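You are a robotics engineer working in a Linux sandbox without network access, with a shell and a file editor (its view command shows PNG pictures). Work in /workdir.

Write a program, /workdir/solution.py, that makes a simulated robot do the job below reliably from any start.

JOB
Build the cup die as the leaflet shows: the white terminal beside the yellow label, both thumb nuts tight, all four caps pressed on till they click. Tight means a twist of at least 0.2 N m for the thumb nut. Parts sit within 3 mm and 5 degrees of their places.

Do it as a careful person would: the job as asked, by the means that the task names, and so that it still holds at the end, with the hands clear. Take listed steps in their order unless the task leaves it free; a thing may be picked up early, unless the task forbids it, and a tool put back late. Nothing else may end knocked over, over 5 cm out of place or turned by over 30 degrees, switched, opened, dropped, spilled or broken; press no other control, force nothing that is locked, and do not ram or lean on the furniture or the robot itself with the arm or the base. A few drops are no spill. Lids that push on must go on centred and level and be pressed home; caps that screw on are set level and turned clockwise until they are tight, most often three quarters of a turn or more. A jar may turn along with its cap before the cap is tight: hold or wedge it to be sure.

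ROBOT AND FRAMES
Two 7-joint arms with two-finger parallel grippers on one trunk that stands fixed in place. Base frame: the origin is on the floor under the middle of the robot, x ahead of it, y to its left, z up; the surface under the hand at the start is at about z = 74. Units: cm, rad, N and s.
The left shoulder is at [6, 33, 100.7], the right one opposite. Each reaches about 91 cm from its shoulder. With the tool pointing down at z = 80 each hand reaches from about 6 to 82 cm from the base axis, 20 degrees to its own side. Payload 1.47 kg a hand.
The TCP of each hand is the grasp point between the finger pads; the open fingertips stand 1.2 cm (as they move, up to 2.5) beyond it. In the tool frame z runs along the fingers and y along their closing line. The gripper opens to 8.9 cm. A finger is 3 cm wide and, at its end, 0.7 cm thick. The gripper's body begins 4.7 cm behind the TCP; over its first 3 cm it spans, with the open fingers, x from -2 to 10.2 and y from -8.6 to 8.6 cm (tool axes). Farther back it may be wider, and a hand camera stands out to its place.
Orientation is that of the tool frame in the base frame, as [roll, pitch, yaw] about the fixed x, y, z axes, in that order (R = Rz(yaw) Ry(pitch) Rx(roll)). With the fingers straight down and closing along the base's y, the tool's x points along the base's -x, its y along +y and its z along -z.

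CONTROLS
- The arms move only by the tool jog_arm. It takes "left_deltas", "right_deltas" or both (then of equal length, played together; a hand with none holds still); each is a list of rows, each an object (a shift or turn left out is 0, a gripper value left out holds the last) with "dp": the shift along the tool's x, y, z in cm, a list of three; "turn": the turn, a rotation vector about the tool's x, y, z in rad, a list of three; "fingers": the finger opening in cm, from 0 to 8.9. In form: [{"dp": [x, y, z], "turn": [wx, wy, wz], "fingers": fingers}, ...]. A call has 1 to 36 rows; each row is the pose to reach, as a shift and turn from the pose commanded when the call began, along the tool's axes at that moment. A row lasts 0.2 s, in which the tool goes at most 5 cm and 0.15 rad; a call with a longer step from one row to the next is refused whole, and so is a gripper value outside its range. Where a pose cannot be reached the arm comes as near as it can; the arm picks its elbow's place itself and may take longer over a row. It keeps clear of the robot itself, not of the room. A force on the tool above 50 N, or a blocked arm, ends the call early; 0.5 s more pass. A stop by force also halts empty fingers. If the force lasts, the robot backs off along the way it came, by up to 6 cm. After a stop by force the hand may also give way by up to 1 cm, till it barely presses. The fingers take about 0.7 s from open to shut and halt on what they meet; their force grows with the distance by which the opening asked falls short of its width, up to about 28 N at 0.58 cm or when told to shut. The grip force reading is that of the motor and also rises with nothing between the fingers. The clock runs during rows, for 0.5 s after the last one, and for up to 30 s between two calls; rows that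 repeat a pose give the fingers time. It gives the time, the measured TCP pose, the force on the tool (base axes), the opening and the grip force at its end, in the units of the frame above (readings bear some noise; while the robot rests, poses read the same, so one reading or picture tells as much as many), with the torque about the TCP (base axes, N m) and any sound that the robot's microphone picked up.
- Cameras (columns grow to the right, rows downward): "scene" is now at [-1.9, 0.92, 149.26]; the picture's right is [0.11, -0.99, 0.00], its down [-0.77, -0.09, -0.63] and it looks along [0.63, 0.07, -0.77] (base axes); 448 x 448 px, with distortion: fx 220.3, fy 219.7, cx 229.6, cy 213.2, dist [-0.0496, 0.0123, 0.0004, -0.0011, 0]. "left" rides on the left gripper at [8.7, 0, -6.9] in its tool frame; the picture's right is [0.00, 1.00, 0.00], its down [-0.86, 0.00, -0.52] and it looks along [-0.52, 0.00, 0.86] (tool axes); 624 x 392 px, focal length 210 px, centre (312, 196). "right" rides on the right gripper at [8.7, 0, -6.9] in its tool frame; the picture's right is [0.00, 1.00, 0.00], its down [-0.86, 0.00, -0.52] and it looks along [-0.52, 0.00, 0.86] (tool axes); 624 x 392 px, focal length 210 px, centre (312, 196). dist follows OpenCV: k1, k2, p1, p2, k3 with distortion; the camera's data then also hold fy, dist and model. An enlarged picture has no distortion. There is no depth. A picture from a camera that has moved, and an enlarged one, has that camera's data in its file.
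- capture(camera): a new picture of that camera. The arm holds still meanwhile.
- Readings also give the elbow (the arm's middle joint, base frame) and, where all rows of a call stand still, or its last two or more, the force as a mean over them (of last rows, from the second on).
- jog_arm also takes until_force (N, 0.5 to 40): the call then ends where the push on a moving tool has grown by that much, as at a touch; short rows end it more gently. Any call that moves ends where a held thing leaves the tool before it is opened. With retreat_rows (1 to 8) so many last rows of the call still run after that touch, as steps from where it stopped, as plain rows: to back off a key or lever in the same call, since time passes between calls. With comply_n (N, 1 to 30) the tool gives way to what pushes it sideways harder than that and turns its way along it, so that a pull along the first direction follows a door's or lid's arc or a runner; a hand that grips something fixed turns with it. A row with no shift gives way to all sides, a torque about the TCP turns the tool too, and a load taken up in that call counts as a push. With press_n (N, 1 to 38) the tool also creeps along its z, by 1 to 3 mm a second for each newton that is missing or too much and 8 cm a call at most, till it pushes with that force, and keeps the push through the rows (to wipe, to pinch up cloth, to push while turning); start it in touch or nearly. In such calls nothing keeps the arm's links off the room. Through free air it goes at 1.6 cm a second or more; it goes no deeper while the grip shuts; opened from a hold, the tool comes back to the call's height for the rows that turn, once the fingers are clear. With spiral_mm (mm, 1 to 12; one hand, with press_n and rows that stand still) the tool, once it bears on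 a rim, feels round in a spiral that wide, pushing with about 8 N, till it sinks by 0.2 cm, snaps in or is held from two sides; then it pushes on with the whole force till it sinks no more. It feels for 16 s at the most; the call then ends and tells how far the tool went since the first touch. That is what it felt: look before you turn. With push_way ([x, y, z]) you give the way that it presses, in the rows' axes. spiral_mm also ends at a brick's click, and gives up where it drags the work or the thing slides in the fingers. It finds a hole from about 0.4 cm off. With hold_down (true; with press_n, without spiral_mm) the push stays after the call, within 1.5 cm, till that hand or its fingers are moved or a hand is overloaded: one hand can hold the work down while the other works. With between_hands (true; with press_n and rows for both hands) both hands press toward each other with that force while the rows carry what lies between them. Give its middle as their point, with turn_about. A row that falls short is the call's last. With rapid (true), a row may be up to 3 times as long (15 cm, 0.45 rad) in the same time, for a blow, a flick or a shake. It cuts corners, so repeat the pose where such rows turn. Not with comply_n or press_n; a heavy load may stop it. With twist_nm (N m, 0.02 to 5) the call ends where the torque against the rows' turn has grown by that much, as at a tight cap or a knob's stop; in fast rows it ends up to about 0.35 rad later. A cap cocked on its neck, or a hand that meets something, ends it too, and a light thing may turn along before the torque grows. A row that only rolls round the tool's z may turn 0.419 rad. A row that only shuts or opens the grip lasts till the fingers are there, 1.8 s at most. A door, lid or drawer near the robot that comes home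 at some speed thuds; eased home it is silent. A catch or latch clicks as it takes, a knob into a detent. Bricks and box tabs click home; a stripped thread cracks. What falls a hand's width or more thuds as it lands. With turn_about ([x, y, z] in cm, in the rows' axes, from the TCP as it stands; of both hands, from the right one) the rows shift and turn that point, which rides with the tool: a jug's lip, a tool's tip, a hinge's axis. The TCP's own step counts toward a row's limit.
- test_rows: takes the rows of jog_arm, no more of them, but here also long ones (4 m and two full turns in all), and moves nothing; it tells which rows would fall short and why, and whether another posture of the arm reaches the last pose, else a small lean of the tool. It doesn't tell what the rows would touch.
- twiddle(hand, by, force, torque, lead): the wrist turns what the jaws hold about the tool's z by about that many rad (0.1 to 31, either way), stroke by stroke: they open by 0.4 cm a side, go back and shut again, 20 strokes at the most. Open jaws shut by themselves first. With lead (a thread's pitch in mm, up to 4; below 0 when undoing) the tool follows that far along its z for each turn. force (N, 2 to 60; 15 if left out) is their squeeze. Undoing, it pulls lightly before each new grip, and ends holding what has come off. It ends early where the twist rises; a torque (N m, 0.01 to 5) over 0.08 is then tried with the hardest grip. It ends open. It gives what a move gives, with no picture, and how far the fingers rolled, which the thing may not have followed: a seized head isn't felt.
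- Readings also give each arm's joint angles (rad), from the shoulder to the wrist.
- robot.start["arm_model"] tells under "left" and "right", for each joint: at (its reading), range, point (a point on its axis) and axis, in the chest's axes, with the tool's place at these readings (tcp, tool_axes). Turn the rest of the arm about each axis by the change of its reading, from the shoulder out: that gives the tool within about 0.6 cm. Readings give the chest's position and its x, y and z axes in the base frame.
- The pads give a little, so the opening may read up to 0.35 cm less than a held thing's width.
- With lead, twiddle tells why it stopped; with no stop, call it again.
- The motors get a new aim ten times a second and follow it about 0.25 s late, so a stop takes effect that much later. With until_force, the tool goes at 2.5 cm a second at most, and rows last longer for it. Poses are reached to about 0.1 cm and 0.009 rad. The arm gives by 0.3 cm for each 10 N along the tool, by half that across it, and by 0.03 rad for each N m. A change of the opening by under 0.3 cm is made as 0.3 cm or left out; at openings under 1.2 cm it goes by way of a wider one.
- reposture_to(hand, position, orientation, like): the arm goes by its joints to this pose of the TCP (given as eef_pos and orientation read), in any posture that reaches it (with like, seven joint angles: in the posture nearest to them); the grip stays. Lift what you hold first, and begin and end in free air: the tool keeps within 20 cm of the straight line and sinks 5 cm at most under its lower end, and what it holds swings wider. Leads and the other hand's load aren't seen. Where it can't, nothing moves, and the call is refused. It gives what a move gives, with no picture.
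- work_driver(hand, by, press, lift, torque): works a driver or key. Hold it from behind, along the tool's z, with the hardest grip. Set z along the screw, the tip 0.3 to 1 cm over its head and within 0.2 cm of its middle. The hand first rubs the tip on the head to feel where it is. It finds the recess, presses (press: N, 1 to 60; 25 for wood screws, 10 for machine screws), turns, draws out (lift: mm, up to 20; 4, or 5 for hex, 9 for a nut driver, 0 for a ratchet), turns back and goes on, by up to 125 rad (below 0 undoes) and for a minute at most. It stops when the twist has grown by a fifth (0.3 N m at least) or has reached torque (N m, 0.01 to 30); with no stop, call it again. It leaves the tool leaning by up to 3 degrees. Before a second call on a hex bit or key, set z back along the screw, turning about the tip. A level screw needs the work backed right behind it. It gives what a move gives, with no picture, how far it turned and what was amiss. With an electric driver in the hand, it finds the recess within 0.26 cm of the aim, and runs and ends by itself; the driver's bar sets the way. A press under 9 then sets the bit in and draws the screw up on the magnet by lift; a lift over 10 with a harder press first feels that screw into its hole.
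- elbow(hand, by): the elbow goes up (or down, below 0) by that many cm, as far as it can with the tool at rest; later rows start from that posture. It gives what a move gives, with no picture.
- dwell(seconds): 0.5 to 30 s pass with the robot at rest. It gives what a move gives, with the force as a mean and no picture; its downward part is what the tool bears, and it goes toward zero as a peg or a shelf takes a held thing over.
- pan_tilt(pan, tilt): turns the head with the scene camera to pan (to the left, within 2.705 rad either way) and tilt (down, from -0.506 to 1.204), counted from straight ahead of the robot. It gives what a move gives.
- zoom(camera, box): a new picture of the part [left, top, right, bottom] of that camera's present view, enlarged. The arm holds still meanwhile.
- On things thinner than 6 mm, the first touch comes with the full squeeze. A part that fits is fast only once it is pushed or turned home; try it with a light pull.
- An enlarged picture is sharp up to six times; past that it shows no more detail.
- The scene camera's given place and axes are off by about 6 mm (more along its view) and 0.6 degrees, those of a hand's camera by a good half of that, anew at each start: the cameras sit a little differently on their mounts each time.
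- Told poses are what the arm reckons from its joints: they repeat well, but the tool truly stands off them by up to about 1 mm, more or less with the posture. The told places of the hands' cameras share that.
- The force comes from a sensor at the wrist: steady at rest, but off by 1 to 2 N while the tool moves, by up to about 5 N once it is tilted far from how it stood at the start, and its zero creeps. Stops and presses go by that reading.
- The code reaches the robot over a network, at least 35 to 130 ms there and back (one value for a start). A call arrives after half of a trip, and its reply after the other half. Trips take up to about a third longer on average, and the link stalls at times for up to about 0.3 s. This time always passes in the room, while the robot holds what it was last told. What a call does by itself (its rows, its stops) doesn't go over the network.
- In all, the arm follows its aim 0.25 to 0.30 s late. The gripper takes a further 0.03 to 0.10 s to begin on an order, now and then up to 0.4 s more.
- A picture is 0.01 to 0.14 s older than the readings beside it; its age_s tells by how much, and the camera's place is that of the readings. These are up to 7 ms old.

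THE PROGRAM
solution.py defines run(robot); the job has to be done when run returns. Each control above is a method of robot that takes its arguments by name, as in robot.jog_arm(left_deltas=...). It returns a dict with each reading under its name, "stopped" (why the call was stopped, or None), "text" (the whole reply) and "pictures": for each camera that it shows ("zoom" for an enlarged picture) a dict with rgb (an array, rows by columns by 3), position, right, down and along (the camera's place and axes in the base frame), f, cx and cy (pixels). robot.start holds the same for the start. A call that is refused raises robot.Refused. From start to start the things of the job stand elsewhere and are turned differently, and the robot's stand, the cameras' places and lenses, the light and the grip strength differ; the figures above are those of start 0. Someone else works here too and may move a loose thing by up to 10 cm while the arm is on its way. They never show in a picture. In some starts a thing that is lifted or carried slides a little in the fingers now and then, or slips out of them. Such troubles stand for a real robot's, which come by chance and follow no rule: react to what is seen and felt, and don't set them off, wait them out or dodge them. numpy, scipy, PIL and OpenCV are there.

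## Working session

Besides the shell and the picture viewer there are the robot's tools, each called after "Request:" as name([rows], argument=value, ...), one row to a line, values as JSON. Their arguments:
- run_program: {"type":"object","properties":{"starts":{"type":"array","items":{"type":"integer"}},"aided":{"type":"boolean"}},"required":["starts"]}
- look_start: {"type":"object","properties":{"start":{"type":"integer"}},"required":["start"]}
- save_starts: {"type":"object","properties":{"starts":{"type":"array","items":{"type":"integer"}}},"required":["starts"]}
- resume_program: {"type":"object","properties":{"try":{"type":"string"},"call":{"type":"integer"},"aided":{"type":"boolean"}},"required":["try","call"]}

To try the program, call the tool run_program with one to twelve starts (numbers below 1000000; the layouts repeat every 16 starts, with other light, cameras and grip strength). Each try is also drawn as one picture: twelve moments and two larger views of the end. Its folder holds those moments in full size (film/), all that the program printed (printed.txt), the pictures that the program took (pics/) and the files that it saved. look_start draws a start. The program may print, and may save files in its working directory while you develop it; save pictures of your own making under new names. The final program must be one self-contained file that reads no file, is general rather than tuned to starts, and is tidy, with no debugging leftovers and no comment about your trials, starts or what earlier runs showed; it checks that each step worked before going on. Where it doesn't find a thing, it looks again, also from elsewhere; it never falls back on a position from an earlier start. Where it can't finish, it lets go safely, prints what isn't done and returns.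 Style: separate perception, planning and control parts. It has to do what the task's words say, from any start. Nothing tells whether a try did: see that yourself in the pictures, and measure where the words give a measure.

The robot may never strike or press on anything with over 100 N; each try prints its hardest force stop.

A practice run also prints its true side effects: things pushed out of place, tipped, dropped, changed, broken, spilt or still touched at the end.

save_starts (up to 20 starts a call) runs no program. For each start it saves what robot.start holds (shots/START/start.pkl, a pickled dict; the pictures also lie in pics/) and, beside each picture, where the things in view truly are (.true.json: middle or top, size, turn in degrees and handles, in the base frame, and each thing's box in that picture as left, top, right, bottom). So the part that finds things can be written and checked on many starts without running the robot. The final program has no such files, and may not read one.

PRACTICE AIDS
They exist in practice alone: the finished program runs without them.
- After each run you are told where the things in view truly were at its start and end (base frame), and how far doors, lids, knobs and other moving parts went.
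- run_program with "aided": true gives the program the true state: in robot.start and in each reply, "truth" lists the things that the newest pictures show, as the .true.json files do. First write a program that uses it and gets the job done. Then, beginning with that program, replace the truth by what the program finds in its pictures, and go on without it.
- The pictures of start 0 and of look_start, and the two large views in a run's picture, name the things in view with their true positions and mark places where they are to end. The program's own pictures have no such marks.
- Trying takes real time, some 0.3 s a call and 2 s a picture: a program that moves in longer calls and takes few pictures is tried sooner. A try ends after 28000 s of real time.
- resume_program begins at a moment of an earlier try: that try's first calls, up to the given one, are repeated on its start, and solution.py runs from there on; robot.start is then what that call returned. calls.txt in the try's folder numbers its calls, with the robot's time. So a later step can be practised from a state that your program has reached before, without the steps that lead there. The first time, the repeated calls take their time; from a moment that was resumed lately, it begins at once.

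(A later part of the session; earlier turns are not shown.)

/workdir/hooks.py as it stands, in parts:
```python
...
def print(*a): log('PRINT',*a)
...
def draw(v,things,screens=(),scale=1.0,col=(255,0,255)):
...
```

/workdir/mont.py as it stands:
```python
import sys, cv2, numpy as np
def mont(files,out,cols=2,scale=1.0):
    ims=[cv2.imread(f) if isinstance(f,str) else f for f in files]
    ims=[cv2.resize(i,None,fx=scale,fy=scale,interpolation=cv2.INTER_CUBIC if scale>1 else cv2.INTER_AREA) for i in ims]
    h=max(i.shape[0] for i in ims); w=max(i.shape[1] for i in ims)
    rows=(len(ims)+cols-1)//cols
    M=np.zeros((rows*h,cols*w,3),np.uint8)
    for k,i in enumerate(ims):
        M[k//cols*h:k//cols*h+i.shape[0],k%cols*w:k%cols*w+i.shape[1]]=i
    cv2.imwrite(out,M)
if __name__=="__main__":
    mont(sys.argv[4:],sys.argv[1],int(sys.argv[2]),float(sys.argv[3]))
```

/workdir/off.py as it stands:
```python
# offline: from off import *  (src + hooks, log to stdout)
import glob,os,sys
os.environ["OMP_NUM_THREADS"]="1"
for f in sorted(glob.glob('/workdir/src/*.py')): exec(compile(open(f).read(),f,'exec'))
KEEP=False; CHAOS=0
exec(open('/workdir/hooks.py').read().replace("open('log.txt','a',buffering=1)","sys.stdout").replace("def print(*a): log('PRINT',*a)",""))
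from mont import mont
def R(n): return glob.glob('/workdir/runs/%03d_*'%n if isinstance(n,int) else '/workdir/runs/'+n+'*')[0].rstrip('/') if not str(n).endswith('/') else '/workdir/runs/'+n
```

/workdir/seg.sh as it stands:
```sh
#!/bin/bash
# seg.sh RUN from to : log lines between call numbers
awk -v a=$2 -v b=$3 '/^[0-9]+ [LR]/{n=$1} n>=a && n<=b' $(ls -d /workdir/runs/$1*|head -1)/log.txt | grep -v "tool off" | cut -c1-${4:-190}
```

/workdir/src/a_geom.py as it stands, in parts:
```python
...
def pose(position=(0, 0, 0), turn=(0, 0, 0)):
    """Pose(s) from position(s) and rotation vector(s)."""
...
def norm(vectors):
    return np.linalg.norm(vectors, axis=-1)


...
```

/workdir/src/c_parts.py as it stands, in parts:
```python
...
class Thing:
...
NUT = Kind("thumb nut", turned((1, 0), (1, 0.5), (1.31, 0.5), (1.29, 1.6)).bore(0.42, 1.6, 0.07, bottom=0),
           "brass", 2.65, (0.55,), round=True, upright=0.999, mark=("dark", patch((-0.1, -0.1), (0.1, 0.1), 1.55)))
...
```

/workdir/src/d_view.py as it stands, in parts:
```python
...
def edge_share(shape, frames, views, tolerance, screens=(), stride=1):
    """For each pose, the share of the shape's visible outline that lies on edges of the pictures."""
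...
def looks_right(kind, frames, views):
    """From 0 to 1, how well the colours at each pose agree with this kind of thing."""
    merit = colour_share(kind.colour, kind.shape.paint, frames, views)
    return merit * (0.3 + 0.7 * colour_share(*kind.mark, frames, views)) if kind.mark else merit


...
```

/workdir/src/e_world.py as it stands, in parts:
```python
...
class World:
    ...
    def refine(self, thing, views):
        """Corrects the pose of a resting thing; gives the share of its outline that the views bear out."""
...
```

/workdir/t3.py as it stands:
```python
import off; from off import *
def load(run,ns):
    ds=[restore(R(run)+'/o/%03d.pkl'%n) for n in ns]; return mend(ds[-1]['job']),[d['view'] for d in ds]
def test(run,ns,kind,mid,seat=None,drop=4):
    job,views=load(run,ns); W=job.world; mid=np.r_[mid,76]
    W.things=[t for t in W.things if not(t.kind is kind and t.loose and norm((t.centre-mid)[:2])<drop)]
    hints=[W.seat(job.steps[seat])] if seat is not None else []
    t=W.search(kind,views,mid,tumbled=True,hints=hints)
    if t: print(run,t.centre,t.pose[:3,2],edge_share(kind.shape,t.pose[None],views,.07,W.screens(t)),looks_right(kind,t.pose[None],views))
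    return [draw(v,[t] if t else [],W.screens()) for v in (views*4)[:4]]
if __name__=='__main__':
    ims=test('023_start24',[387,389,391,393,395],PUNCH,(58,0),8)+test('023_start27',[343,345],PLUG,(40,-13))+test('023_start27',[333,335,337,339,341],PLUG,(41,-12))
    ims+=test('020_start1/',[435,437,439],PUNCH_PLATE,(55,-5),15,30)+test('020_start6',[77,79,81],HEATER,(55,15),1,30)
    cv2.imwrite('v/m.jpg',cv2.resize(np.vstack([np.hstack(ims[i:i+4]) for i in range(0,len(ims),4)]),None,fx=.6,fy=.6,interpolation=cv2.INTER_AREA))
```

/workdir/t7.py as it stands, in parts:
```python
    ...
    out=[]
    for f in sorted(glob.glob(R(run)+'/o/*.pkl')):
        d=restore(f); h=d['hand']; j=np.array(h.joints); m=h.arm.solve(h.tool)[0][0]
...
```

```bash
cd /workdir && ./seg.sh 024_start23 228 345 260| grep -v "f8.9 p[^|]*w8.[89]. *\(j3=[-0-9.]*\)*$" | cut -c1-220 | head -120; echo ......;  ./seg.sh 024_start23 592 636 400 | grep -v "f8.9 p[^|]*w8.[89]. *\(j3=[-0-9.]*\)*$"| head -50
```

```text
   locate[sight_die] die share 0.73 d[-0.02 0. 0. ] turn[0. -0. 0.2]
   review missing ['cavity block'] 11s
   search cavity block [59.87 16.47 76.96] lean 19 err[-0.03 0.07 -0.24] 45.7s
231 L 19r p[56.46 15.49 90.02] F[0.5 -0.3 0.1] w8.88 j3=1.0
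   search cavity block [59.89 16.45 76.95] lean 18 err[-0.01 0.05 -0.25] 50.5s
   scrutinise cavity block True 85s
=== cavity block (checkpoint 241, real 1232s)
   plan_pick left cost 1.3 direct True p[60.34 17.23 78.51] head -86 tilt -0 hold [-0.75 0. 2.73] 1.8s
   refine cavity block merit 0.90 at [59.88 16.34 76.95] lean 17.7 err[-0.02 -0.06 -0.25]
244 L 5r f6.6 p[61.08 17.13 80.54] F[0.8 0.1 -0.7] w6.60
   refine cavity block merit 0.92 at [59.89 16.32 76.95] lean 17.7 err[-0.01 -0.08 -0.25]
246 L 3r p[61.04 17.15 80.47] F[0.6 -0.1 -0.3] w6.60
247 L 6r until_=5 p[60.38 17.05 78.46] F[0.7 -0.4 -0.4] w6.60
248 L 1r f0.0 p[60.39 17.04 78.47] F[1.2 -0.3 -0.4] w5.28
   held 0.88 d[0.03 0.01 -0.07] turn[0.1 0.1 -0.1] err[-0.07 -0.09 -0.16]
   plan_put p[53.43 -1.24 81.45] head -90 tilt -0 c0.1 0.3s
250 L 18r p[61.95 -1.2 87.28] F[0.4 -0.2 -4.8] w5.28
   held 0.90 d[0.01 -0.01 -0. ] turn[0.1 0.6 -0.1] err[0.06 -0.13 -0.19]
   locate[sight_die] die share 0.81 d[-0.01 -0.08 0. ] turn[0. 0. -0.2]
   locate[sight_seat] die base share 0.78 d[-0.02 -0.06 0. ] turn[0. -0. -0.1]
252 L 8r p[53.46 -1.36 85.54] F[0.5 -0.1 -5. ] w5.28
   held 0.92 d[-0.01 0. 0.01] turn[0.1 -0.1 0. ] err[-0.06 -0.19 -0.18]
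254 L 20r until_=3 p[53.47 -1.31 83.22] F[0.5 -0.4 -4.6] w5.28
255 L 19r until_=3 p[53.52 -1.34 83.06] F[0.8 -1.2 -5.1] w5.25 STOP 4: touch
PRINT gap 1.63 [0.3 -1.1 -0.1 -0.04 -0.03 0.01]
256 L 20r p[53.45 -1.37 82.89] F[1.2 -0.5 -4.7] w5.21
257 L 17r until_=3 p[53.51 -1.39 81.54] F[0.6 0.1 -4.1] w5.21 STOP 16: touch
PRINT gap 0.11 [0.1 0.2 0.9 -0.08 0.01 -0.02]
258 L 1r f6.0 p[53.5 -1.39 81.53] F[0.5 0. 0.1] w6.01
259 L 6r p[53.44 -1.44 86.54] F[0.4 0.1 -0.1] w6.01
   locate[sight_die] die share 0.81 d[0.03 0.01 -0. ] turn[0. -0. 0.2]
   locate[sight_part] cavity block share 0.85 d[0.01 -0.02 -0.01] turn[0.1 -0.4 -0.4] err[0.01 -0.14 -0.1 ]
   part [0.02 0.01 -0.01]
=== left thumb nut (checkpoint 260, real 1325s)
   plan_pick right cost 1.3 direct True p[49.5 -32.47 78.14] head 180 tilt -0 hold [0. 0. 3.03] 2.0s
261 L 10r p[50.49 0.63 99.85] F[0.6 0.1 0.1] w6.01
262 L repostu p[29.98 52. 103.91] F[0.8 -0.3 0.1] w6.01
   refine thumb nut merit 0.99 at [49.51 -32.48 75.91] lean 0.1 err[0.01 0.02 -0.09]
265 R 5r f4.0 p[49.53 -32.48 79.66] F[0. 0.1 -0.4] w4.09
   refine thumb nut merit 0.98 at [49.49 -32.47 75.91] lean 0.1 err[-0.01 0.03 -0.09]
267 R 3r p[49.56 -32.58 79.69] F[-0.2 0.1 -0.4] w4.09
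268 R 4r until_=5 p[49.48 -32.62 78.19] F[0. 0.3 -0.5] w4.03
269 R 1r f0.0 p[49.47 -32.63 78.19] F[-0.1 0.1 -0.3] w2.71
   held 0.98 d[0.04 0. -0.05] turn[-0.1 -0.1 -0. ] err[-0.02 -0.01 -0.11]
   plan_put p[53.44 5.91 83.98] head -150 tilt 0 c1.0 0.2s
271 R 30r p[44.07 -21.27 79.94] F[-0.3 0.3 -0.5] w0.00 STOP 10: the held thing left the tool
=== MISHAP left thumb nut: the right hand didn't get to its goal (stopped in row 10 (right hand): the held thing left the tool; the commanded pose is now the measured one) (checkpoint 271, real 1353s)
PRINT left thumb nut: the right hand didn't get to its goal (stopped in row 10 (right hand): the held thing left the tool; the commanded pose is now the measured one)
272 R 4r until_=15 p[44.09 -21.26 81. ] F[-0.3 0.2 -0.6] w0.00
   locate[sight_die] die share 0.77 d[-0.06 0.06 -0. ] turn[-0. -0. -0.3]
   review missing ['thumb nut'] 23s
   search thumb nut [42.51 -25.95 74.71] lean 0 err[0.01 0.05 -0.09] 34.3s
283 R 19r p[41.57 -26.65 85.24] F[0. 0.4 -0.4] w8.88
   search thumb nut [42.51 -25.96 74.71] lean 0 err[0.01 0.04 -0.09] 24.4s
   scrutinise thumb nut True 57s
=== left thumb nut (checkpoint 293, real 1486s)
   plan_pick right cost 1.3 direct True p[42.52 -25.96 76.94] head -177 tilt -0 hold [-0. 0. 3.03] 0.7s
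   refine thumb nut merit 0.84 at [42.75 -25.98 74.71] lean 0.0 err[0.25 0.02 -0.09]
296 R 5r f4.0 p[42.79 -26.08 78.45] F[-0.1 0. -0.7] w4.03
   refine thumb nut merit 0.75 at [42.82 -25.98 74.71] lean 0.0 err[0.32 0.02 -0.09]
298 R 3r p[42.92 -26.08 78.48] F[-0.2 0. -0.7] w4.03
299 R 4r until_=5 p[42.85 -25.99 77.03] F[0. -0.1 -0.7] w4.03
300 R 1r f0.0 p[42.85 -25.99 77.04] F[0.1 0.1 -0.6] w2.61
   held 0.82 d[-0.35 0.01 0.49] turn[-0. -1. -0.] err[0.37 0.02 -0.06]
   plan_put p[53.42 5.97 83.99] head -150 tilt -0 c1.0 0.1s
302 R 28r p[53.56 5.91 87.66] F[0.1 0.2 -1.2] w2.61
   held 0.83 d[-0.08 -0. 0.06] turn[-0.1 -0.4 -0. ] err[0.36 0.22 -0.05]
   locate[sight_die] die share 0.91 d[0.11 0.01 0. ] turn[0. 0. -0.1]
   locate[sight_seat] die base share 0.93 d[0.04 -0.03 0. ] turn[0. -0. 0.4]
304 R 4r p[53.57 5.96 85.99] F[-0.1 0.1 -1.4] w2.61
   held 0.84 d[-0.05 -0. 0.04] turn[-0.1 -0.2 -0. ] err[0.38 0.13 -0.03]
306 R 9r until_=3 p[53.59 5.91 85.64] F[-0.2 0. -0.7] w2.61 STOP 5: touch
PRINT gap 1.61 [-0.1 -0.1 0.7 -0.01 0. 0. ]
307 R 20r p[53.49 5.94 85.64] F[-0.1 0.5 2. ] w2.61
308 R 7r until_=3 p[53.48 5.92 85.64] F[0. 0.3 0.3] w2.61 STOP 3: touch
PRINT gap 1.61 [0.1 0.2 1.7 -0.01 0.02 0. ]
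309 R 20r p[53.52 6.05 85.63] F[0.5 1.3 1.8] w2.61
310 R 7r until_=3 p[53.5 6.03 85.63] F[0.1 0.2 0.4] w2.61 STOP 3: touch
PRINT gap 1.60 [0.2 0.1 1.8 0. 0. -0.01]
311 R 10r press_=10 spiral=4 p[53.84 6.06 84.01] F[-0.5 0.4 0.6] w2.61 STOP 10: it sank and bears again, or is held from two sides | the right tool went since the first touch: [0.34, 0.03, -1.64]
312 R 4r until_=3 p[53.78 6.04 84.08] F[0.2 0.7 -1.1] w2.61 STOP 4: touch
PRINT gap 0.05 [0.3 0.6 0.3 -0.01 0.01 0. ]
313 R 1r f3.5 p[53.77 6.04 84.09] F[0.1 0.2 -0.9] w3.43
314 R 4r p[53.8 5.99 87. ] F[0. 0.3 -0.8] w3.43
   locate[sight_die] die share 0.92 d[0.04 -0.01 0. ] turn[0. 0. 0.]
   locate[sight_part] thumb nut share 0.82 d[-0.02 -0. -0.4 ] turn[0.4 -0.3 0. ] err[0.08 0.05 -0.49]
   part [-0. -0.02 -0.4 ]
316 R 1r f3.8 p[53.81 5.99 86.98] F[0.2 0.4 -0.9] w3.83
317 R 7r p[53.5 5.91 85.34] F[0.1 0.2 -0.8] w3.83
318 R 8r until_=5 p[53.53 5.93 83.59] F[0.1 0.1 -0.6] w3.83
319 R twiddle by=15.7 lead=1.25 torque=0.3 p[53.44 5.94 83.53] F[0.1 0.6 -1. ] w3.96 | fingers rolled: 15.708 / strokes: 7
320 R twiddle by=15.7 lead=1.25 torque=0.3 p[53.51 5.96 83.62] F[0.3 0.1 -1.1] w3.96 | fingers rolled: 15.708 / strokes: 7
321 R twiddle by=15.7 lead=1.25 torque=0.3 p[53.49 5.92 83.67] F[0.5 0.2 -1. ] w3.96 | fingers rolled: 15.708 / strokes: 7
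322 R twiddle by=15.7 lead=1.25 torque=0.3 p[53.47 5.92 83.82] F[0.2 -0.1 -1. ] w3.96 | fingers rolled: 15.708 / strokes: 7
323 R twiddle by=15.7 lead=1.25 torque=0.3 p[53.51 5.95 83.99] F[0.1 -0.3 -0.7] w3.96 | fingers rolled: 15.708 / strokes: 7
324 R twiddle by=15.7 lead=1.25 torque=0.3 p[53.57 6. 84.24] F[-0.2 -0.2 -0.7] w3.96 | fingers rolled: 15.708 / strokes: 7
325 R twiddle by=15.7 lead=1.25 torque=0.3 p[53.69 6.15 84.77] F[0.1 0.3 -0.2] w1.55 STOP the grip shut on nothing | fingers rolled: 6.109 / strokes: 3
   search thumb nut None 19.4s
   scrutinise thumb nut False 42s
=== MISHAP left thumb nut: it doesn't get tight (checkpoint 335, real 2612s)
PRINT left thumb nut: it doesn't get tight
336 R 4r until_=15 p[53.67 4.41 97.62] F[0. -0.3 -0.8] w8.84
337 R 19r p[50.01 6.28 92.65] F[0.3 -0.1 -0.7] w8.84
......
592 R 1r f0.0 p[73.59 -24.51 85.18] F[0.5 -0.7 -0.2] w1.58
   held 0.74 d[-0.26 0.01 0.13] turn[0.3 -1.3 -0. ] err[-0.01 -0.02 -0.05]
   plan_put p[53.67 10.46 86.73] head -150 tilt 0 c0.0 0.1s
CHAOS drop left guide pillar row 17 of 28 at [63.37 -0.87 82.31]
594 R 20r f2.5 p[62.04 3.24 86.83] F[0.7 -1.1 -0.5] w2.51
595 R 1r f0.0 p[62. 3.29 86.81] F[0.6 -0.9 -0.7] w0.00
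=== MISHAP left guide pillar: chaos (checkpoint 595, real 4144s)
PRINT left guide pillar: chaos
596 R 4r until_=15 p[61.96 3.36 87.86] F[0.4 -0.8 -0.8] w0.00
   locate[sight_die] die share 0.74 d[-0.04 -0.01 0. ] turn[-0. 0. 0.2]
   review missing ['guide pillar'] 4s
   locate[search_holders] guide pillar share 0.00 d[0. 0. 0.] turn[-0. -0. 0.]
   search guide pillar [63.64 2.96 75.91] lean 90 err[-0.06 0.06 -0.09] 91.0s
607 R 19r p[61.15 0.02 92.19] F[0.9 -0.4 -0.6] w8.88
   locate[search_holders] guide pillar share 0.00 d[0. 0. 0.] turn[-0. -0. 0.]
   search guide pillar [63.68 2.95 75.91] lean 90 err[-0.02 0.05 -0.09] 75.1s
   scrutinise guide pillar True 112s
=== left guide pillar (checkpoint 617, real 4367s)
   plan_pick right cost 6.7 direct False p[63.61 3.97 77.92] head -86 tilt -10 hold [-6.07 0. 3.12] 1.3s
   refine guide pillar merit 0.89 at [63.72 2.96 75.91] lean 90.0 err[0.02 0.06 -0.09]
620 R 5r f3.0 p[63.66 3.93 79.64] F[0.3 -1. -0.9] w3.00
   refine guide pillar merit 0.88 at [63.72 2.98 75.91] lean 89.9 err[0.02 0.08 -0.09]
622 R 3r p[63.68 3.95 79.59] F[0.3 -1. -0.8] w3.00
623 R 5r until_=5 p[63.6 3.97 77.97] F[0.4 -1.2 -1. ] w3.00
624 R 1r f0.0 p[63.59 3.98 78. ] F[0. -1.5 -0.6] w1.58
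   held 0.84 d[-0. 0.01 0.02] turn[-0. 0.2 -0.1] err[0.08 0.08 -0.11]
   plan_put p[38.57 13.49 80.42] head 135 tilt 80 c7.3 0.9s
626 R 20r p[61.81 8.21 84. ] F[0.3 -0.6 -1.7] w1.58
627 R 20r p[38.53 13.45 82.34] F[0.7 -0.3 -2. ] w1.58
628 R 13r until_=4 p[38.57 13.48 80.57] F[0.6 -0.3 -0.5] w1.58 STOP 9: touch
629 R 1r f2.4 p[38.57 13.49 80.57] F[0.7 -0.2 -0.2] w2.44
   plan_pick right cost 0.1 direct True p[40.01 11.96 83.91] head -135 tilt 0 hold [0. -0. 10.] 1.9s
630 R 29r f8.9 p[38.56 13.46 85.03] F[0.6 -0.4 -0.3] w2.44 | right hand out of reach, approached as far as the arm can: row 3 (row 3: the arm would meet the other arm; short by 2.1 cm and 0.0 rad)
631 R 19r f8.9 p[38.58 13.45 85.01] F[0.6 -0.4 -0.3] w2.44 | right hand out of reach, approached as far as the arm can: row 1 (row 1: the arm would meet the other arm; short by 0.2 cm and 0.052 rad)
=== MISHAP left guide pillar: the right hand didn't get to its goal (it fell short) (checkpoint 631, real 4431s)
PRINT left guide pillar: the right hand didn't get to its goal (it fell short)
632 R 4r until_=15 p[38.57 13.46 85.02] F[0.6 -0.4 -0.4] w2.44 | right hand out of reach, approached as far as the arm can: row 2 (row 2: the arm would meet the other arm; short by 0.5 cm and 0.0 rad)
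633 R 21r p[38.57 13.46 85.01] F[0.6 -0.3 -0.3] w2.44 | right hand out of reach, approached as far as the arm can: row 1 (row 1: the arm would meet the other arm; short by 1.1 cm and 0.0 rad)
634 R 20r f8.9 p[38.57 13.46 85.02] F[0.6 -0.5 -0.3] w2.44 | right hand out of reach, approached as far as the arm can: row 1 (row 1: the arm would meet the other arm; short by 0.2 cm and 0.122 rad)
635 R 24r f8.9 p[38.57 13.46 85.01] F[0.6 -0.4 -0.4] w2.44 | right hand out of reach, approached as far as the arm can: row 1 (row 1: the arm would meet the other arm; short by 0.4 cm and 0.07 rad)
PRINT looking: the right hand didn't get to its goal (it fell short)
636 R 35r f8.9 p[38.57 13.46 85.01] F[0.8 -0.5 -0.4] w2.44 | right hand out of reach, approached as far as the arm can: row 1 (row 1: the arm would meet the other arm; short by 1.1 cm and 0.0 rad)
```

```bash
cd /workdir; cat > t11.py <<'E'
from t3 import *
ns=[int(f[-7:-4]) for f in sorted(glob.glob(R('024_start23')+'/o/*.pkl')) if 283<=int(f[-7:-4])<=293]; print(ns)
job,views=load('024_start23',ns); W=job.world; mid=np.array([42.5,-25.96,74.71])
W.things=[t for t in W.things if not(t.kind is NUT and norm(t.centre-mid)<3)]
up=Thing(NUT,pose(mid-.8*Z),True); dn=Thing(NUT,up.flipped,True); ims=[]
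for t in (up,dn):
    s=W.refine(t,views); print(s,looks_right(NUT,t.pose[None],views),[round(edge_share(NUT.shape,t.pose[None],[v],.07)[0],2) for v in views],[round(edge_share(NUT.shape,t.pose[None],[v],.035)[0],2) for v in views])
    ims+=[draw(v,[t],scale=1.5)[130:460,300:630] for v in views]
mont(ims,'v/m.jpg',5,1)
E
python t11.py; sed -n 1,62p runs/024_start27/log.txt | grep -v "^[0-9]" | cut -c1-150
```

```text
[285, 287, 289, 291, 293]
   refine thumb nut merit 0.65 at [42.51 -25.96 74.71] lean 0.0
0.6500619611716659 [0.95] [np.float64(0.54), np.float64(0.85), np.float64(0.56), np.float64(0.77), np.float64(0.54)] [np.float64(0.38), np.float64(0.7), np.float64(0.38), np.float64(0.53), np.float64(0.39)]
   refine thumb nut merit 0.66 at [42.51 -25.97 74.71] lean 180.0
0.6630267028518971 [0.62] [np.float64(0.72), np.float64(0.57), np.float64(0.7), np.float64(0.55), np.float64(0.77)] [np.float64(0.63), np.float64(0.4), np.float64(0.6), np.float64(0.43), np.float64(0.66)]
   tool off [-0.05 0.18 0.06] [2. -4. 0.]
   search die base None 2.2s
   search die base None 1.5s
   search die base [58.59 3.21 78.98] lean 1 1.1s
   tool off [-0.12 0.12 -0.06] [0. 0. 0.]
   calibrate 0.85 [58.44 3.13 76.84] [-0.32 0.27 -0.63]
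   calibrate 0.85 [58.44 3.13 76.83] [-0.32 0.26 -0.62]
   tool off [-0.12 -0.1 0.12] [-3. -5. -1.]
   tool off [-0.07 0.06 0.06] [6. 2. 6.]
   tool off [-0. 0.08 -0.09] [2. -3. -6.]
   calibrate 0.85 [58.49 3.06 76.73] [0.15 -0.02 -0.05]
   calibrate 0.86 [58.5 3.05 76.75] [0.15 -0.04 -0.06]
   search punch plate [79.61 3.11 75.75] lean 0 err[0.11 0.11 -0.05] 9.9s
   search heater plate [68.31 29.12 75.74] lean 0 err[0.01 0.12 -0.06] 15.4s
   search insulating plate [42.64 32.81 74.34] lean 1 err[0.04 0.11 -0.06] 7.8s
   search cavity block [80.29 38.62 76.25] lean 1 err[-0.01 0.12 -0.05] 16.6s
   search rubber spring [70.34 -15.42 77.45] lean 0 err[-0.06 0.18 -0.05] 7.4s
   search rubber spring [70.85 -25.38 77.45] lean 0 err[-0.15 0.12 -0.05] 6.5s
   search draw ring [70.4 -9.57 75.65] lean 0 err[-0.1 0.13 -0.05] 6.4s
   search draw ring [70.6 -1.4 75.65] lean 0 err[0.1 0.1 -0.05] 4.3s
   search cup punch [56.33 21.85 78.7 ] lean 0 err[0.03 0.15 -0. ] 9.0s
   search cup punch [46.38 -1.49 77.5 ] lean 0 err[-0.22 0.11 -0. ] 19.0s
   search pillar holder [78.33 -19.3 76.6 ] lean 1 5.4s
   locate[search_holders] guide pillar share 0.53 d[0.11 -0.03 -0. ] turn[0.2 -0.4 0. ] err[-0. 0.2 -0.1]
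   search guide pillar [78.5 -19.3 80.6] lean 1 err[-0. 0.2 -0.1] 7.7s
   search pillar holder None 6.2s
   search guide pillar None 6.2s
   search thumb nut [54.31 -27.41 75.95] lean 0 err[-0.19 0.09 -0.05] 5.1s
   search thumb nut [54.37 -33.41 75.95] lean 0 3.1s
   search pillar cap [62.36 -32.85 75.96] lean 0 7.0s
   search pillar cap [62.32 -26.84 75.96] lean 0 3.8s
   search ejector plug [47.33 -14.6 74.95] lean 0 err[-0.07 -0. -0.05] 8.4s
   search ejector plug [54.46 -21.94 76.15] lean 0 err[-0.04 0.06 -0.05] 5.3s
   search punch cap [65.65 -16.03 75.96] lean 0 err[-0.05 0.17 -0.04] 6.1s
   search punch cap [62.25 -21.34 75.96] lean 0 5.6s
```

View /workdir/v/m.jpg

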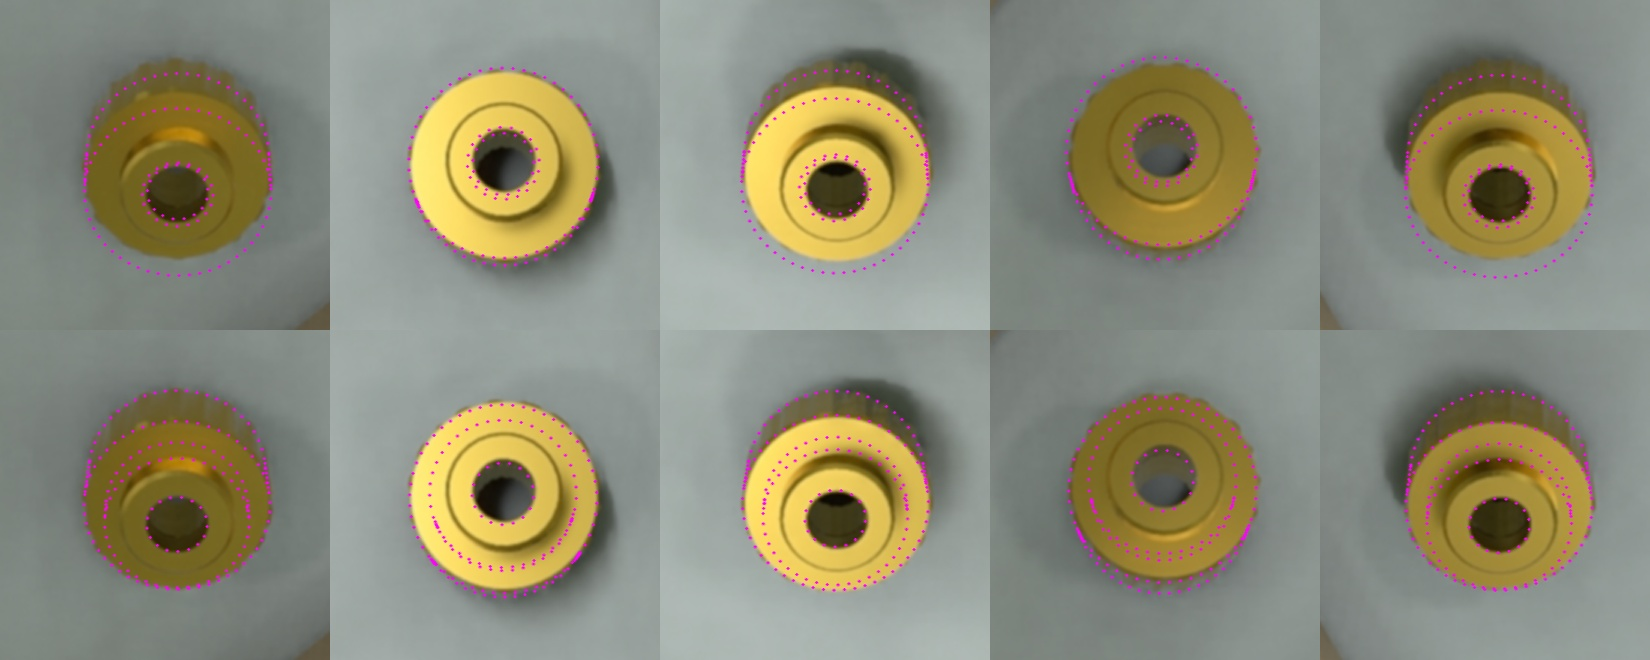

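```bash
cd /workdir; ls; wc -l src/*.py; cat mk.py; cat hooks.py; cat ed.py; cat off.py
```

```text
Kleft.pkl
b1.py
coll.py
dev.py
dev0.py
dims.py
dims2.py
dims3.py
e1.py
e2.py
e3.py
e4.py
ed.py
hooks.py
kin0.py
kin1.py
lay.py
lg.sh
mk.py
mont.py
off.py
ortho.py
pics
runs
seg.sh
shots
solution.py
src
src_old1
src_old2
src_old3
start0
t0.py
t1.py
t10.py
t11.py
t2.py
t3.py
t4.py
t5.py
t6.py
t7.py
t8.py
t9.py
v
   114 src/a_geom.py
   173 src/b_shape.py
   176 src/c_parts.py
   340 src/d_view.py
   258 src/e_world.py
    56 src/f_kin.py
   302 src/g_plan.py
   169 src/h_hand.py
   464 src/i_job.py
  2052 total
"""mk.py [resume_checkpoint|-] [body.py] [keep] -> writes the dev solution.py (a frozen copy of src + hooks)"""
import sys,glob,os
ck=sys.argv[1] if len(sys.argv)>1 and sys.argv[1]!='-' else None
body=sys.argv[2] if len(sys.argv)>2 and sys.argv[2]!='-' else None
src='\n\n'.join(open(f).read().strip('\n')+'\n' for f in sorted(glob.glob('/workdir/src/*.py')))
out='import os\nos.environ["OMP_NUM_THREADS"]="1"\n'+src+'\nKEEP=%r\nCHAOS=%s\n'%(len(sys.argv)>3,os.environ.get('CHAOS',0))+open('/workdir/hooks.py').read()+(open(body).read() if body else '\nbody=None\n')
out+='\ndef run(robot): dev_run(robot,%r,body)\n'%(ck and glob.glob('/workdir/runs/'+ck.split('/')[0]+'*')[0]+'/ck/%03d.pkl'%int(ck.split('/')[1]))
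open('/workdir/solution.py','w').write(out)
# dev only: logging, overlays, checkpoints. exec'd after src/*.py
import pickle, sys, time, os, glob, re, traceback, builtins
LOG=open('log.txt','a',buffering=1)
np.set_printoptions(precision=2,suppress=True,linewidth=200)
T0=time.time(); CAP=7000
def log(*a): builtins.print(re.sub(r'\[ +','[',re.sub(r'(?<=\S) +',' ',' '.join(str(x) for x in a))),file=LOG)
def print(*a): log('PRINT',*a)
KINDS={k.name:k for k in list(globals().values()) if isinstance(k,Kind)}
DEV=dict(n=0,view=None,job=None,truth={})
def draw(v,things,screens=(),scale=1.0,col=(255,0,255)):
    im=cv2.resize((255*(v.rgb[...,::-1]/255)**.75).astype('u1'),None,fx=scale,fy=scale,interpolation=cv2.INTER_CUBIC)
    for t in things:
        px,sc=v.project(t.centre)
        if not v.holds(px,-t.kind.shape.radius*sc): continue
        P,Tn,ok=t.kind.shape.outline(place(inverse(t.pose),origin(v.frame))[None]); P=apply(t.pose,P[0][ok[0]]); P=P[v.clear(P,[s for s in screens if s is not t])]
        uv=v.project(P)[0]
        for u in uv[v.holds(uv,0)]: cv2.circle(im,tuple(int(x) for x in ((u+.5)*scale-.5)*16),14,col,-1,cv2.LINE_AA,4)
    return im
def flush():
    if DEV['view'] is None: return
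    n,v,extra=DEV['view']; DEV['view']=None; W=DEV['job'].world
    os.makedirs('o',exist_ok=True); im=draw(v,W.things,W.screens())
    cv2.putText(im,str(n),(5,20),0,.7,(0,255,0),2); cv2.imwrite('o/%03d.jpg'%n,im)
class Proxy:
    def __init__(s,r): s.r=r; s.start=r.start; s.Refused=r.Refused; s.note(r.start)
    def note(s,rep):
        tr=rep.get('truth')
        if tr: DEV['truth']=tr['things'] if isinstance(tr,dict) else tr
    def __getattr__(s,name):
        def call(**k):
            flush(); DEV['n']+=1
            if time.time()-T0>CAP: raise SystemExit('time cap')
            rep=getattr(s.r,name)(**k); s.note(rep)
            h=k.get('hand') or k.get('camera') or ('left' if 'left_deltas' in k else 'right')
            rows=k.get(h+'_deltas'); opt={a:b for a,b in k.items() if a not in('hand','camera','box','position','orientation','like','push_way') and not a.endswith('_deltas')}
            if 'heard' in rep['text'] and 'heard' not in rep: log('NO HEARD KEY',list(rep))
            if name=='zoom' or DEV.get('quiet'): return rep
            line='%d %s%s'%(DEV['n'],h[0].upper(),'' if name=='jog_arm' else ' '+name[:7])+(' %dr'%len(rows) if rows else '')+(' f%.1f'%rows[-1]['fingers'] if rows and 'fingers' in rows[-1] else '')+''.join(' %s=%s'%(a[:6],round(b,2)) for a,b in opt.items())
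            if h+'_eef_pos' in rep:
                line+=' p%s F%s w%.2f'%(np.array(rep[h+'_eef_pos']),np.round(rep[h+'_force'],1),rep[h+'_gripper_width'])
                if abs(rep[h+'_joint angles'][2])>.8: line+=' j3=%.1f'%rep[h+'_joint angles'][2]
                if rep['stopped']: line+=' STOP '+re.sub(r'stopped in row| \(\w+ hand\)|; the commanded pose.*','',str(rep['stopped'])).replace('the force on the tool changed by as much as was asked','touch')
                rest=[l for l in rep['text'].split('\n') if l.strip() and not re.match(r'(time|left.|right.|chest|head pan|truth|stopped|moved|done|stops so)',l)]
                rest+=[l for l in rep['text'].split('\n') if re.match(r'(left|right) (?!joints allow)',l)]
                if rest: line+=' | '+' / '.join(rest)[:400]
                line=re.sub(r'\[ +','[',re.sub(' +',' ',line))
            log(line); return rep
        return call
_picture=Hand.picture
def picture(self,point,span):
    before=self.tool; v=_picture(self,point,span); DEV['view']=(DEV['n'],v,None); d=inverse(before)@v.tool
    if norm(origin(d))>.12 or norm(turn_of(d))>.008: log('   tool off',origin(d),(turn_of(d)*1000).round(0))
    if os.environ.get('KEEP') or KEEP: keep('o/%03d.pkl'%DEV['n'],dict(job=DEV['job'],view=v,hand=self))
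    return v
Hand.picture=picture
def terr(kind,frame):
    c=place(frame,kind.shape.centre); tr=[x for x in DEV['truth'] if x['name']==kind.name and norm(c-x['centre'])<2]
    return ' err%s'%(c-tr[0]['centre']) if tr else ''
def wrapm(cls,name,after):
    f=getattr(cls,name)
    def g(self,*a,**k):
        t=time.time(); r=f(self,*a,**k); after(self,r,time.time()-t,*a,**k); return r
    setattr(cls,name,g)
def wrapf(name,after):
    f=globals()[name]
    def g(*a,**k):
        t=time.time(); r=f(*a,**k); after(r,time.time()-t,*a,**k); return r
    globals()[name]=g
def caller(d=3): return sys._getframe(d).f_code.co_name
def lh(T):
    l,h=lean_and_heading(T); return 'p%s head %.0f tilt %.0f'%(origin(T),h/DEG,np.arcsin(T[2,0])/DEG)
def a_locate(r,dt,thing,views,spread,screens=(),axes=np.eye(3)):
    c=caller()
    if c in('refine','calibrate','sight_held','polish','<listcomp>'): DEV['share']=r[1]; return
    log('   locate[%s] %s share %.2f d%s turn%s%s'%(c,thing.kind.name,r[1],(place(r[0],thing.kind.shape.centre)-thing.centre)@axes,(turn_of(r[0]@inverse(thing.pose))@axes/DEG).round(1),terr(thing.kind,r[0])))
wrapf('locate',a_locate)
wrapm(World,'refine',lambda s,r,dt,t,v: caller()!='best_match' and (caller()!='review' or r<.5) and log('   refine %s merit %.2f at %s lean %.1f%s'%(t.kind.name,r,t.centre,angle_between(t.pose[:3,2],Z)/DEG,terr(t.kind,t.pose))))
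wrapm(World,'search',lambda s,r,dt,kind,*a,**k: log('   search %s %s %.1fs'%(kind.name,r and '%s lean %.0f%s'%(r.centre,angle_between(r.pose[:3,2],Z)/DEG,terr(kind,r.pose)),dt)))
wrapf('calibrate',lambda r,dt,lens,base,*a: log('   calibrate %.2f'%r,origin(base.pose),origin(lens.error)))
wrapf('plan_pick',lambda r,dt,hands,w,t,*a: log('   plan_pick %s %.1fs'%(r and '%s cost %.1f direct %s %s hold %s'%(r.hand.side,r.cost,r.direct,lh(r.tool),origin(inverse(r.tool)@t.pose)),dt)))
wrapf('plan_put',lambda r,dt,h,*a: log('   plan_put %s c%.1f %.1fs'%(r[0] is not None and lh(r[0]@inverse(h.hold)),r[1],dt)))
wrapm(Job,'sight_held',lambda s,r,dt,h,v,g: log('   held %.2f d%s turn%s%s'%(DEV['share'],place(r,h.held.kind.shape.centre)-place(g,h.held.kind.shape.centre),(turn_of(r@inverse(g))/DEG).round(1),terr(h.held.kind,h.tool@h.hold))))
class P(pickle.Pickler):
    def persistent_id(s,o):
        if isinstance(o,Kind): return ('kind',o.name) if o.name in KINDS else ('gripper',2*float(o.shape.boxes[4][0][1]))
        if isinstance(o,Proxy): return ('robot',0)
        if isinstance(o,type) and o.__name__ in MINE: return ('class',o.__name__)
    def reducer_override(s,o):
        if isinstance(o,View):
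            return (object.__new__,(View,),{k:((v[:2,:2] if any(o is h.first_view for h in DEV['job'].hands) else v).astype('f2') if k in('rgb',) else v) for k,v in o.__dict__.items() if k not in('slopes','edge_gaps','shades','tones')})
        return NotImplemented
MINE={k for k,v in list(globals().items()) if isinstance(v,type) and v.__module__==Job.__module__}
def _setstate(s,d): s.__dict__.update(d); s.rgb=s.rgb.astype('f4'); s.tones=16*np.sqrt(s.rgb+10)
View.__setstate__=_setstate
def keep(path,obj):
    os.makedirs(os.path.dirname(path),exist_ok=True)
    rep=[(h,h.reply) for h in DEV['job'].hands]
    for h,r in rep: h.reply={k:v for k,v in r.items() if k not in('pictures','truth','arm_model')}
    with open(path,'wb') as f: P(f).dump(obj)
def restore(path,robot=None):
    class U(pickle.Unpickler):
        def persistent_load(s,i): return KINDS[i[1]] if i[0]=='kind' else gripper(round(i[1],1)) if i[0]=='gripper' else robot if i[0]=='robot' else globals()[i[1]]
    return U(open(path,'rb')).load()
def mend(job):
    W=job.world; job.__dict__.setdefault('focus',W.base.centre); W.__dict__.setdefault('phantoms',[])
    if 'area' not in W.__dict__:
        W.area=np.array([(24.,-60),(90,60)]); W.area[1,0]=min([apply(t.pose,LEAFLET.shape.points)[:,0].min() for t in W.things if t.kind is LEAFLET]+[90])
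    return job
def checkpoint(name):
    flush(); log('=== %s (checkpoint %d, real %.0fs)'%(name,DEV['n'],time.time()-T0)); keep('ck/%03d.pkl'%DEV['n'],DEV['job'])
_do=Job.do
def do(self,step):
    if step.done: return
    if DEV.pop('pending',False): raise Mishap('resumed')
    checkpoint(step.name); return _do(self,step)
Job.do=do
_survey=Job.survey
Job.survey=lambda s: None if DEV.get('resumed') else _survey(s)
_persist=Job.persist
def persist(self,name,action,remedy=None):
    def loud(f):
        def g():
            try: f()
            except Mishap as m:
                DEV.setdefault('mishaps',[]).append('%s@%d: %s'%(name,DEV['n'],m)); self.mishap=True; checkpoint('MISHAP %s: %s'%(name,m)); self.mishap=False
                if len(DEV['mishaps'])>=MAXM: raise SystemExit
                raise
        return f and g
    return _persist(self,name,loud(action),loud(remedy))
Job.persist=persist
MAXM=40
_move=Hand.move
def move(self,path,fingers=None):
    rnd=DEV.setdefault('rnd',np.random.default_rng(int(time.time()*1000)%2**31))
    step=[s for s in DEV['job'].steps if not s.done][:1]; key=step and step[0].name
    if self.held and len(path)>9 and DEV.setdefault('drops',{}).get(key,0)<1 and rnd.random()<CHAOS*(1 if self.held.kind.round else 1.4):
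        DEV['drops'][key]=1; k=int(rnd.integers(2,len(path)-1)); log('CHAOS drop',key,'row',k,'of',len(path),'at',place(path[k]@self.hold,self.held.kind.shape.centre))
        part=np.r_[path,path[-1:],path[-1:]][:k+3]
        if len(part)>36: self.follow(part[:20]); part=part[20:]
        steps=inverse(self.tool)@part; rows=[{"dp":s.tolist(),"turn":t.tolist()} for s,t in zip(origin(steps),turn_of(steps))]
        for r in rows[-3:]: r['fingers']=self.width+.9
        self.reply=self.call("jog_arm",**{self.side+"_deltas":rows}); self.resync(); self.grip(0); self.resync(); self.parked=False
        raise Mishap('chaos')
    return _move(self,path,fingers)
Hand.move=move
wrapm(World,'review',lambda s,r,dt,v: log('   review missing',[k.name for k in s.missing()],'%.0fs'%dt))
wrapm(Scout,'scrutinise',lambda s,r,dt,t: log('   scrutinise',t.kind.name,r,'%.0fs'%dt))
wrapf('plan_drag',lambda r,dt,*a: log('   plan_drag',*r))
wrapm(World,'sight_part',lambda s,r,dt,step,v: log('   part',r is not None and origin(inverse(s.seat(step))@r)))
def dev_run(robot,resume=None,body=None):
    robot=Proxy(robot)
    if resume:
        DEV['n']=int(os.path.basename(resume)[:-4]); job=restore(resume,robot)
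        fresh=leaflet(); DEV['resumed']=True; job.__dict__.setdefault('sweeps',1)
        job.world.__dict__.setdefault('misses',[]); mend(job); DEV['pending']=getattr(job,'mishap',any(h.held for h in job.hands))
        for a in job.steps: a.__dict__.setdefault('done',a.part is not None)
        for a,b in zip(job.steps,fresh): a.__dict__.update({k:v for k,v in b.__dict__.items() if k in('x','z','guide','entry','fit') or k not in a.__dict__})
    else: job=Job(robot)
    DEV['job']=job
    try: (body or Job.build)(job)
    except BaseException as e:
        log(traceback.format_exc()); builtins.print('EXC',repr(e)[:200])
    checkpoint('end'); builtins.print('done',sum(s.done for s in job.steps),'real %.0f'%(time.time()-T0),len(DEV.get('mishaps',[])),'mishaps')
def sub(path, old, new, n=1):
    path='/workdir/src/'+path if '/' not in path and path[1]=='_' else path
    s=open(path).read(); assert s.count(old)>=1,(path,old); assert n==0 or s.count(old)==1,('many',path,old); open(path,'w').write(s.replace(old,new))
def between(path, start, end, new):
    """replaces from `start` up to (not including) `end`"""
    path='/workdir/src/'+path if '/' not in path and path[1]=='_' else path
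    s=open(path).read(); i=s.index(start); j=s.index(end,i+1) if end else len(s); open(path,'w').write(s[:i]+new+s[j:])
# offline: from off import *  (src + hooks, log to stdout)
import glob,os,sys
os.environ["OMP_NUM_THREADS"]="1"
for f in sorted(glob.glob('/workdir/src/*.py')): exec(compile(open(f).read(),f,'exec'))
KEEP=False; CHAOS=0
exec(open('/workdir/hooks.py').read().replace("open('log.txt','a',buffering=1)","sys.stdout").replace("def print(*a): log('PRINT',*a)",""))
from mont import mont
def R(n): return glob.glob('/workdir/runs/%03d_*'%n if isinstance(n,int) else '/workdir/runs/'+n+'*')[0].rstrip('/') if not str(n).endswith('/') else '/workdir/runs/'+n
```

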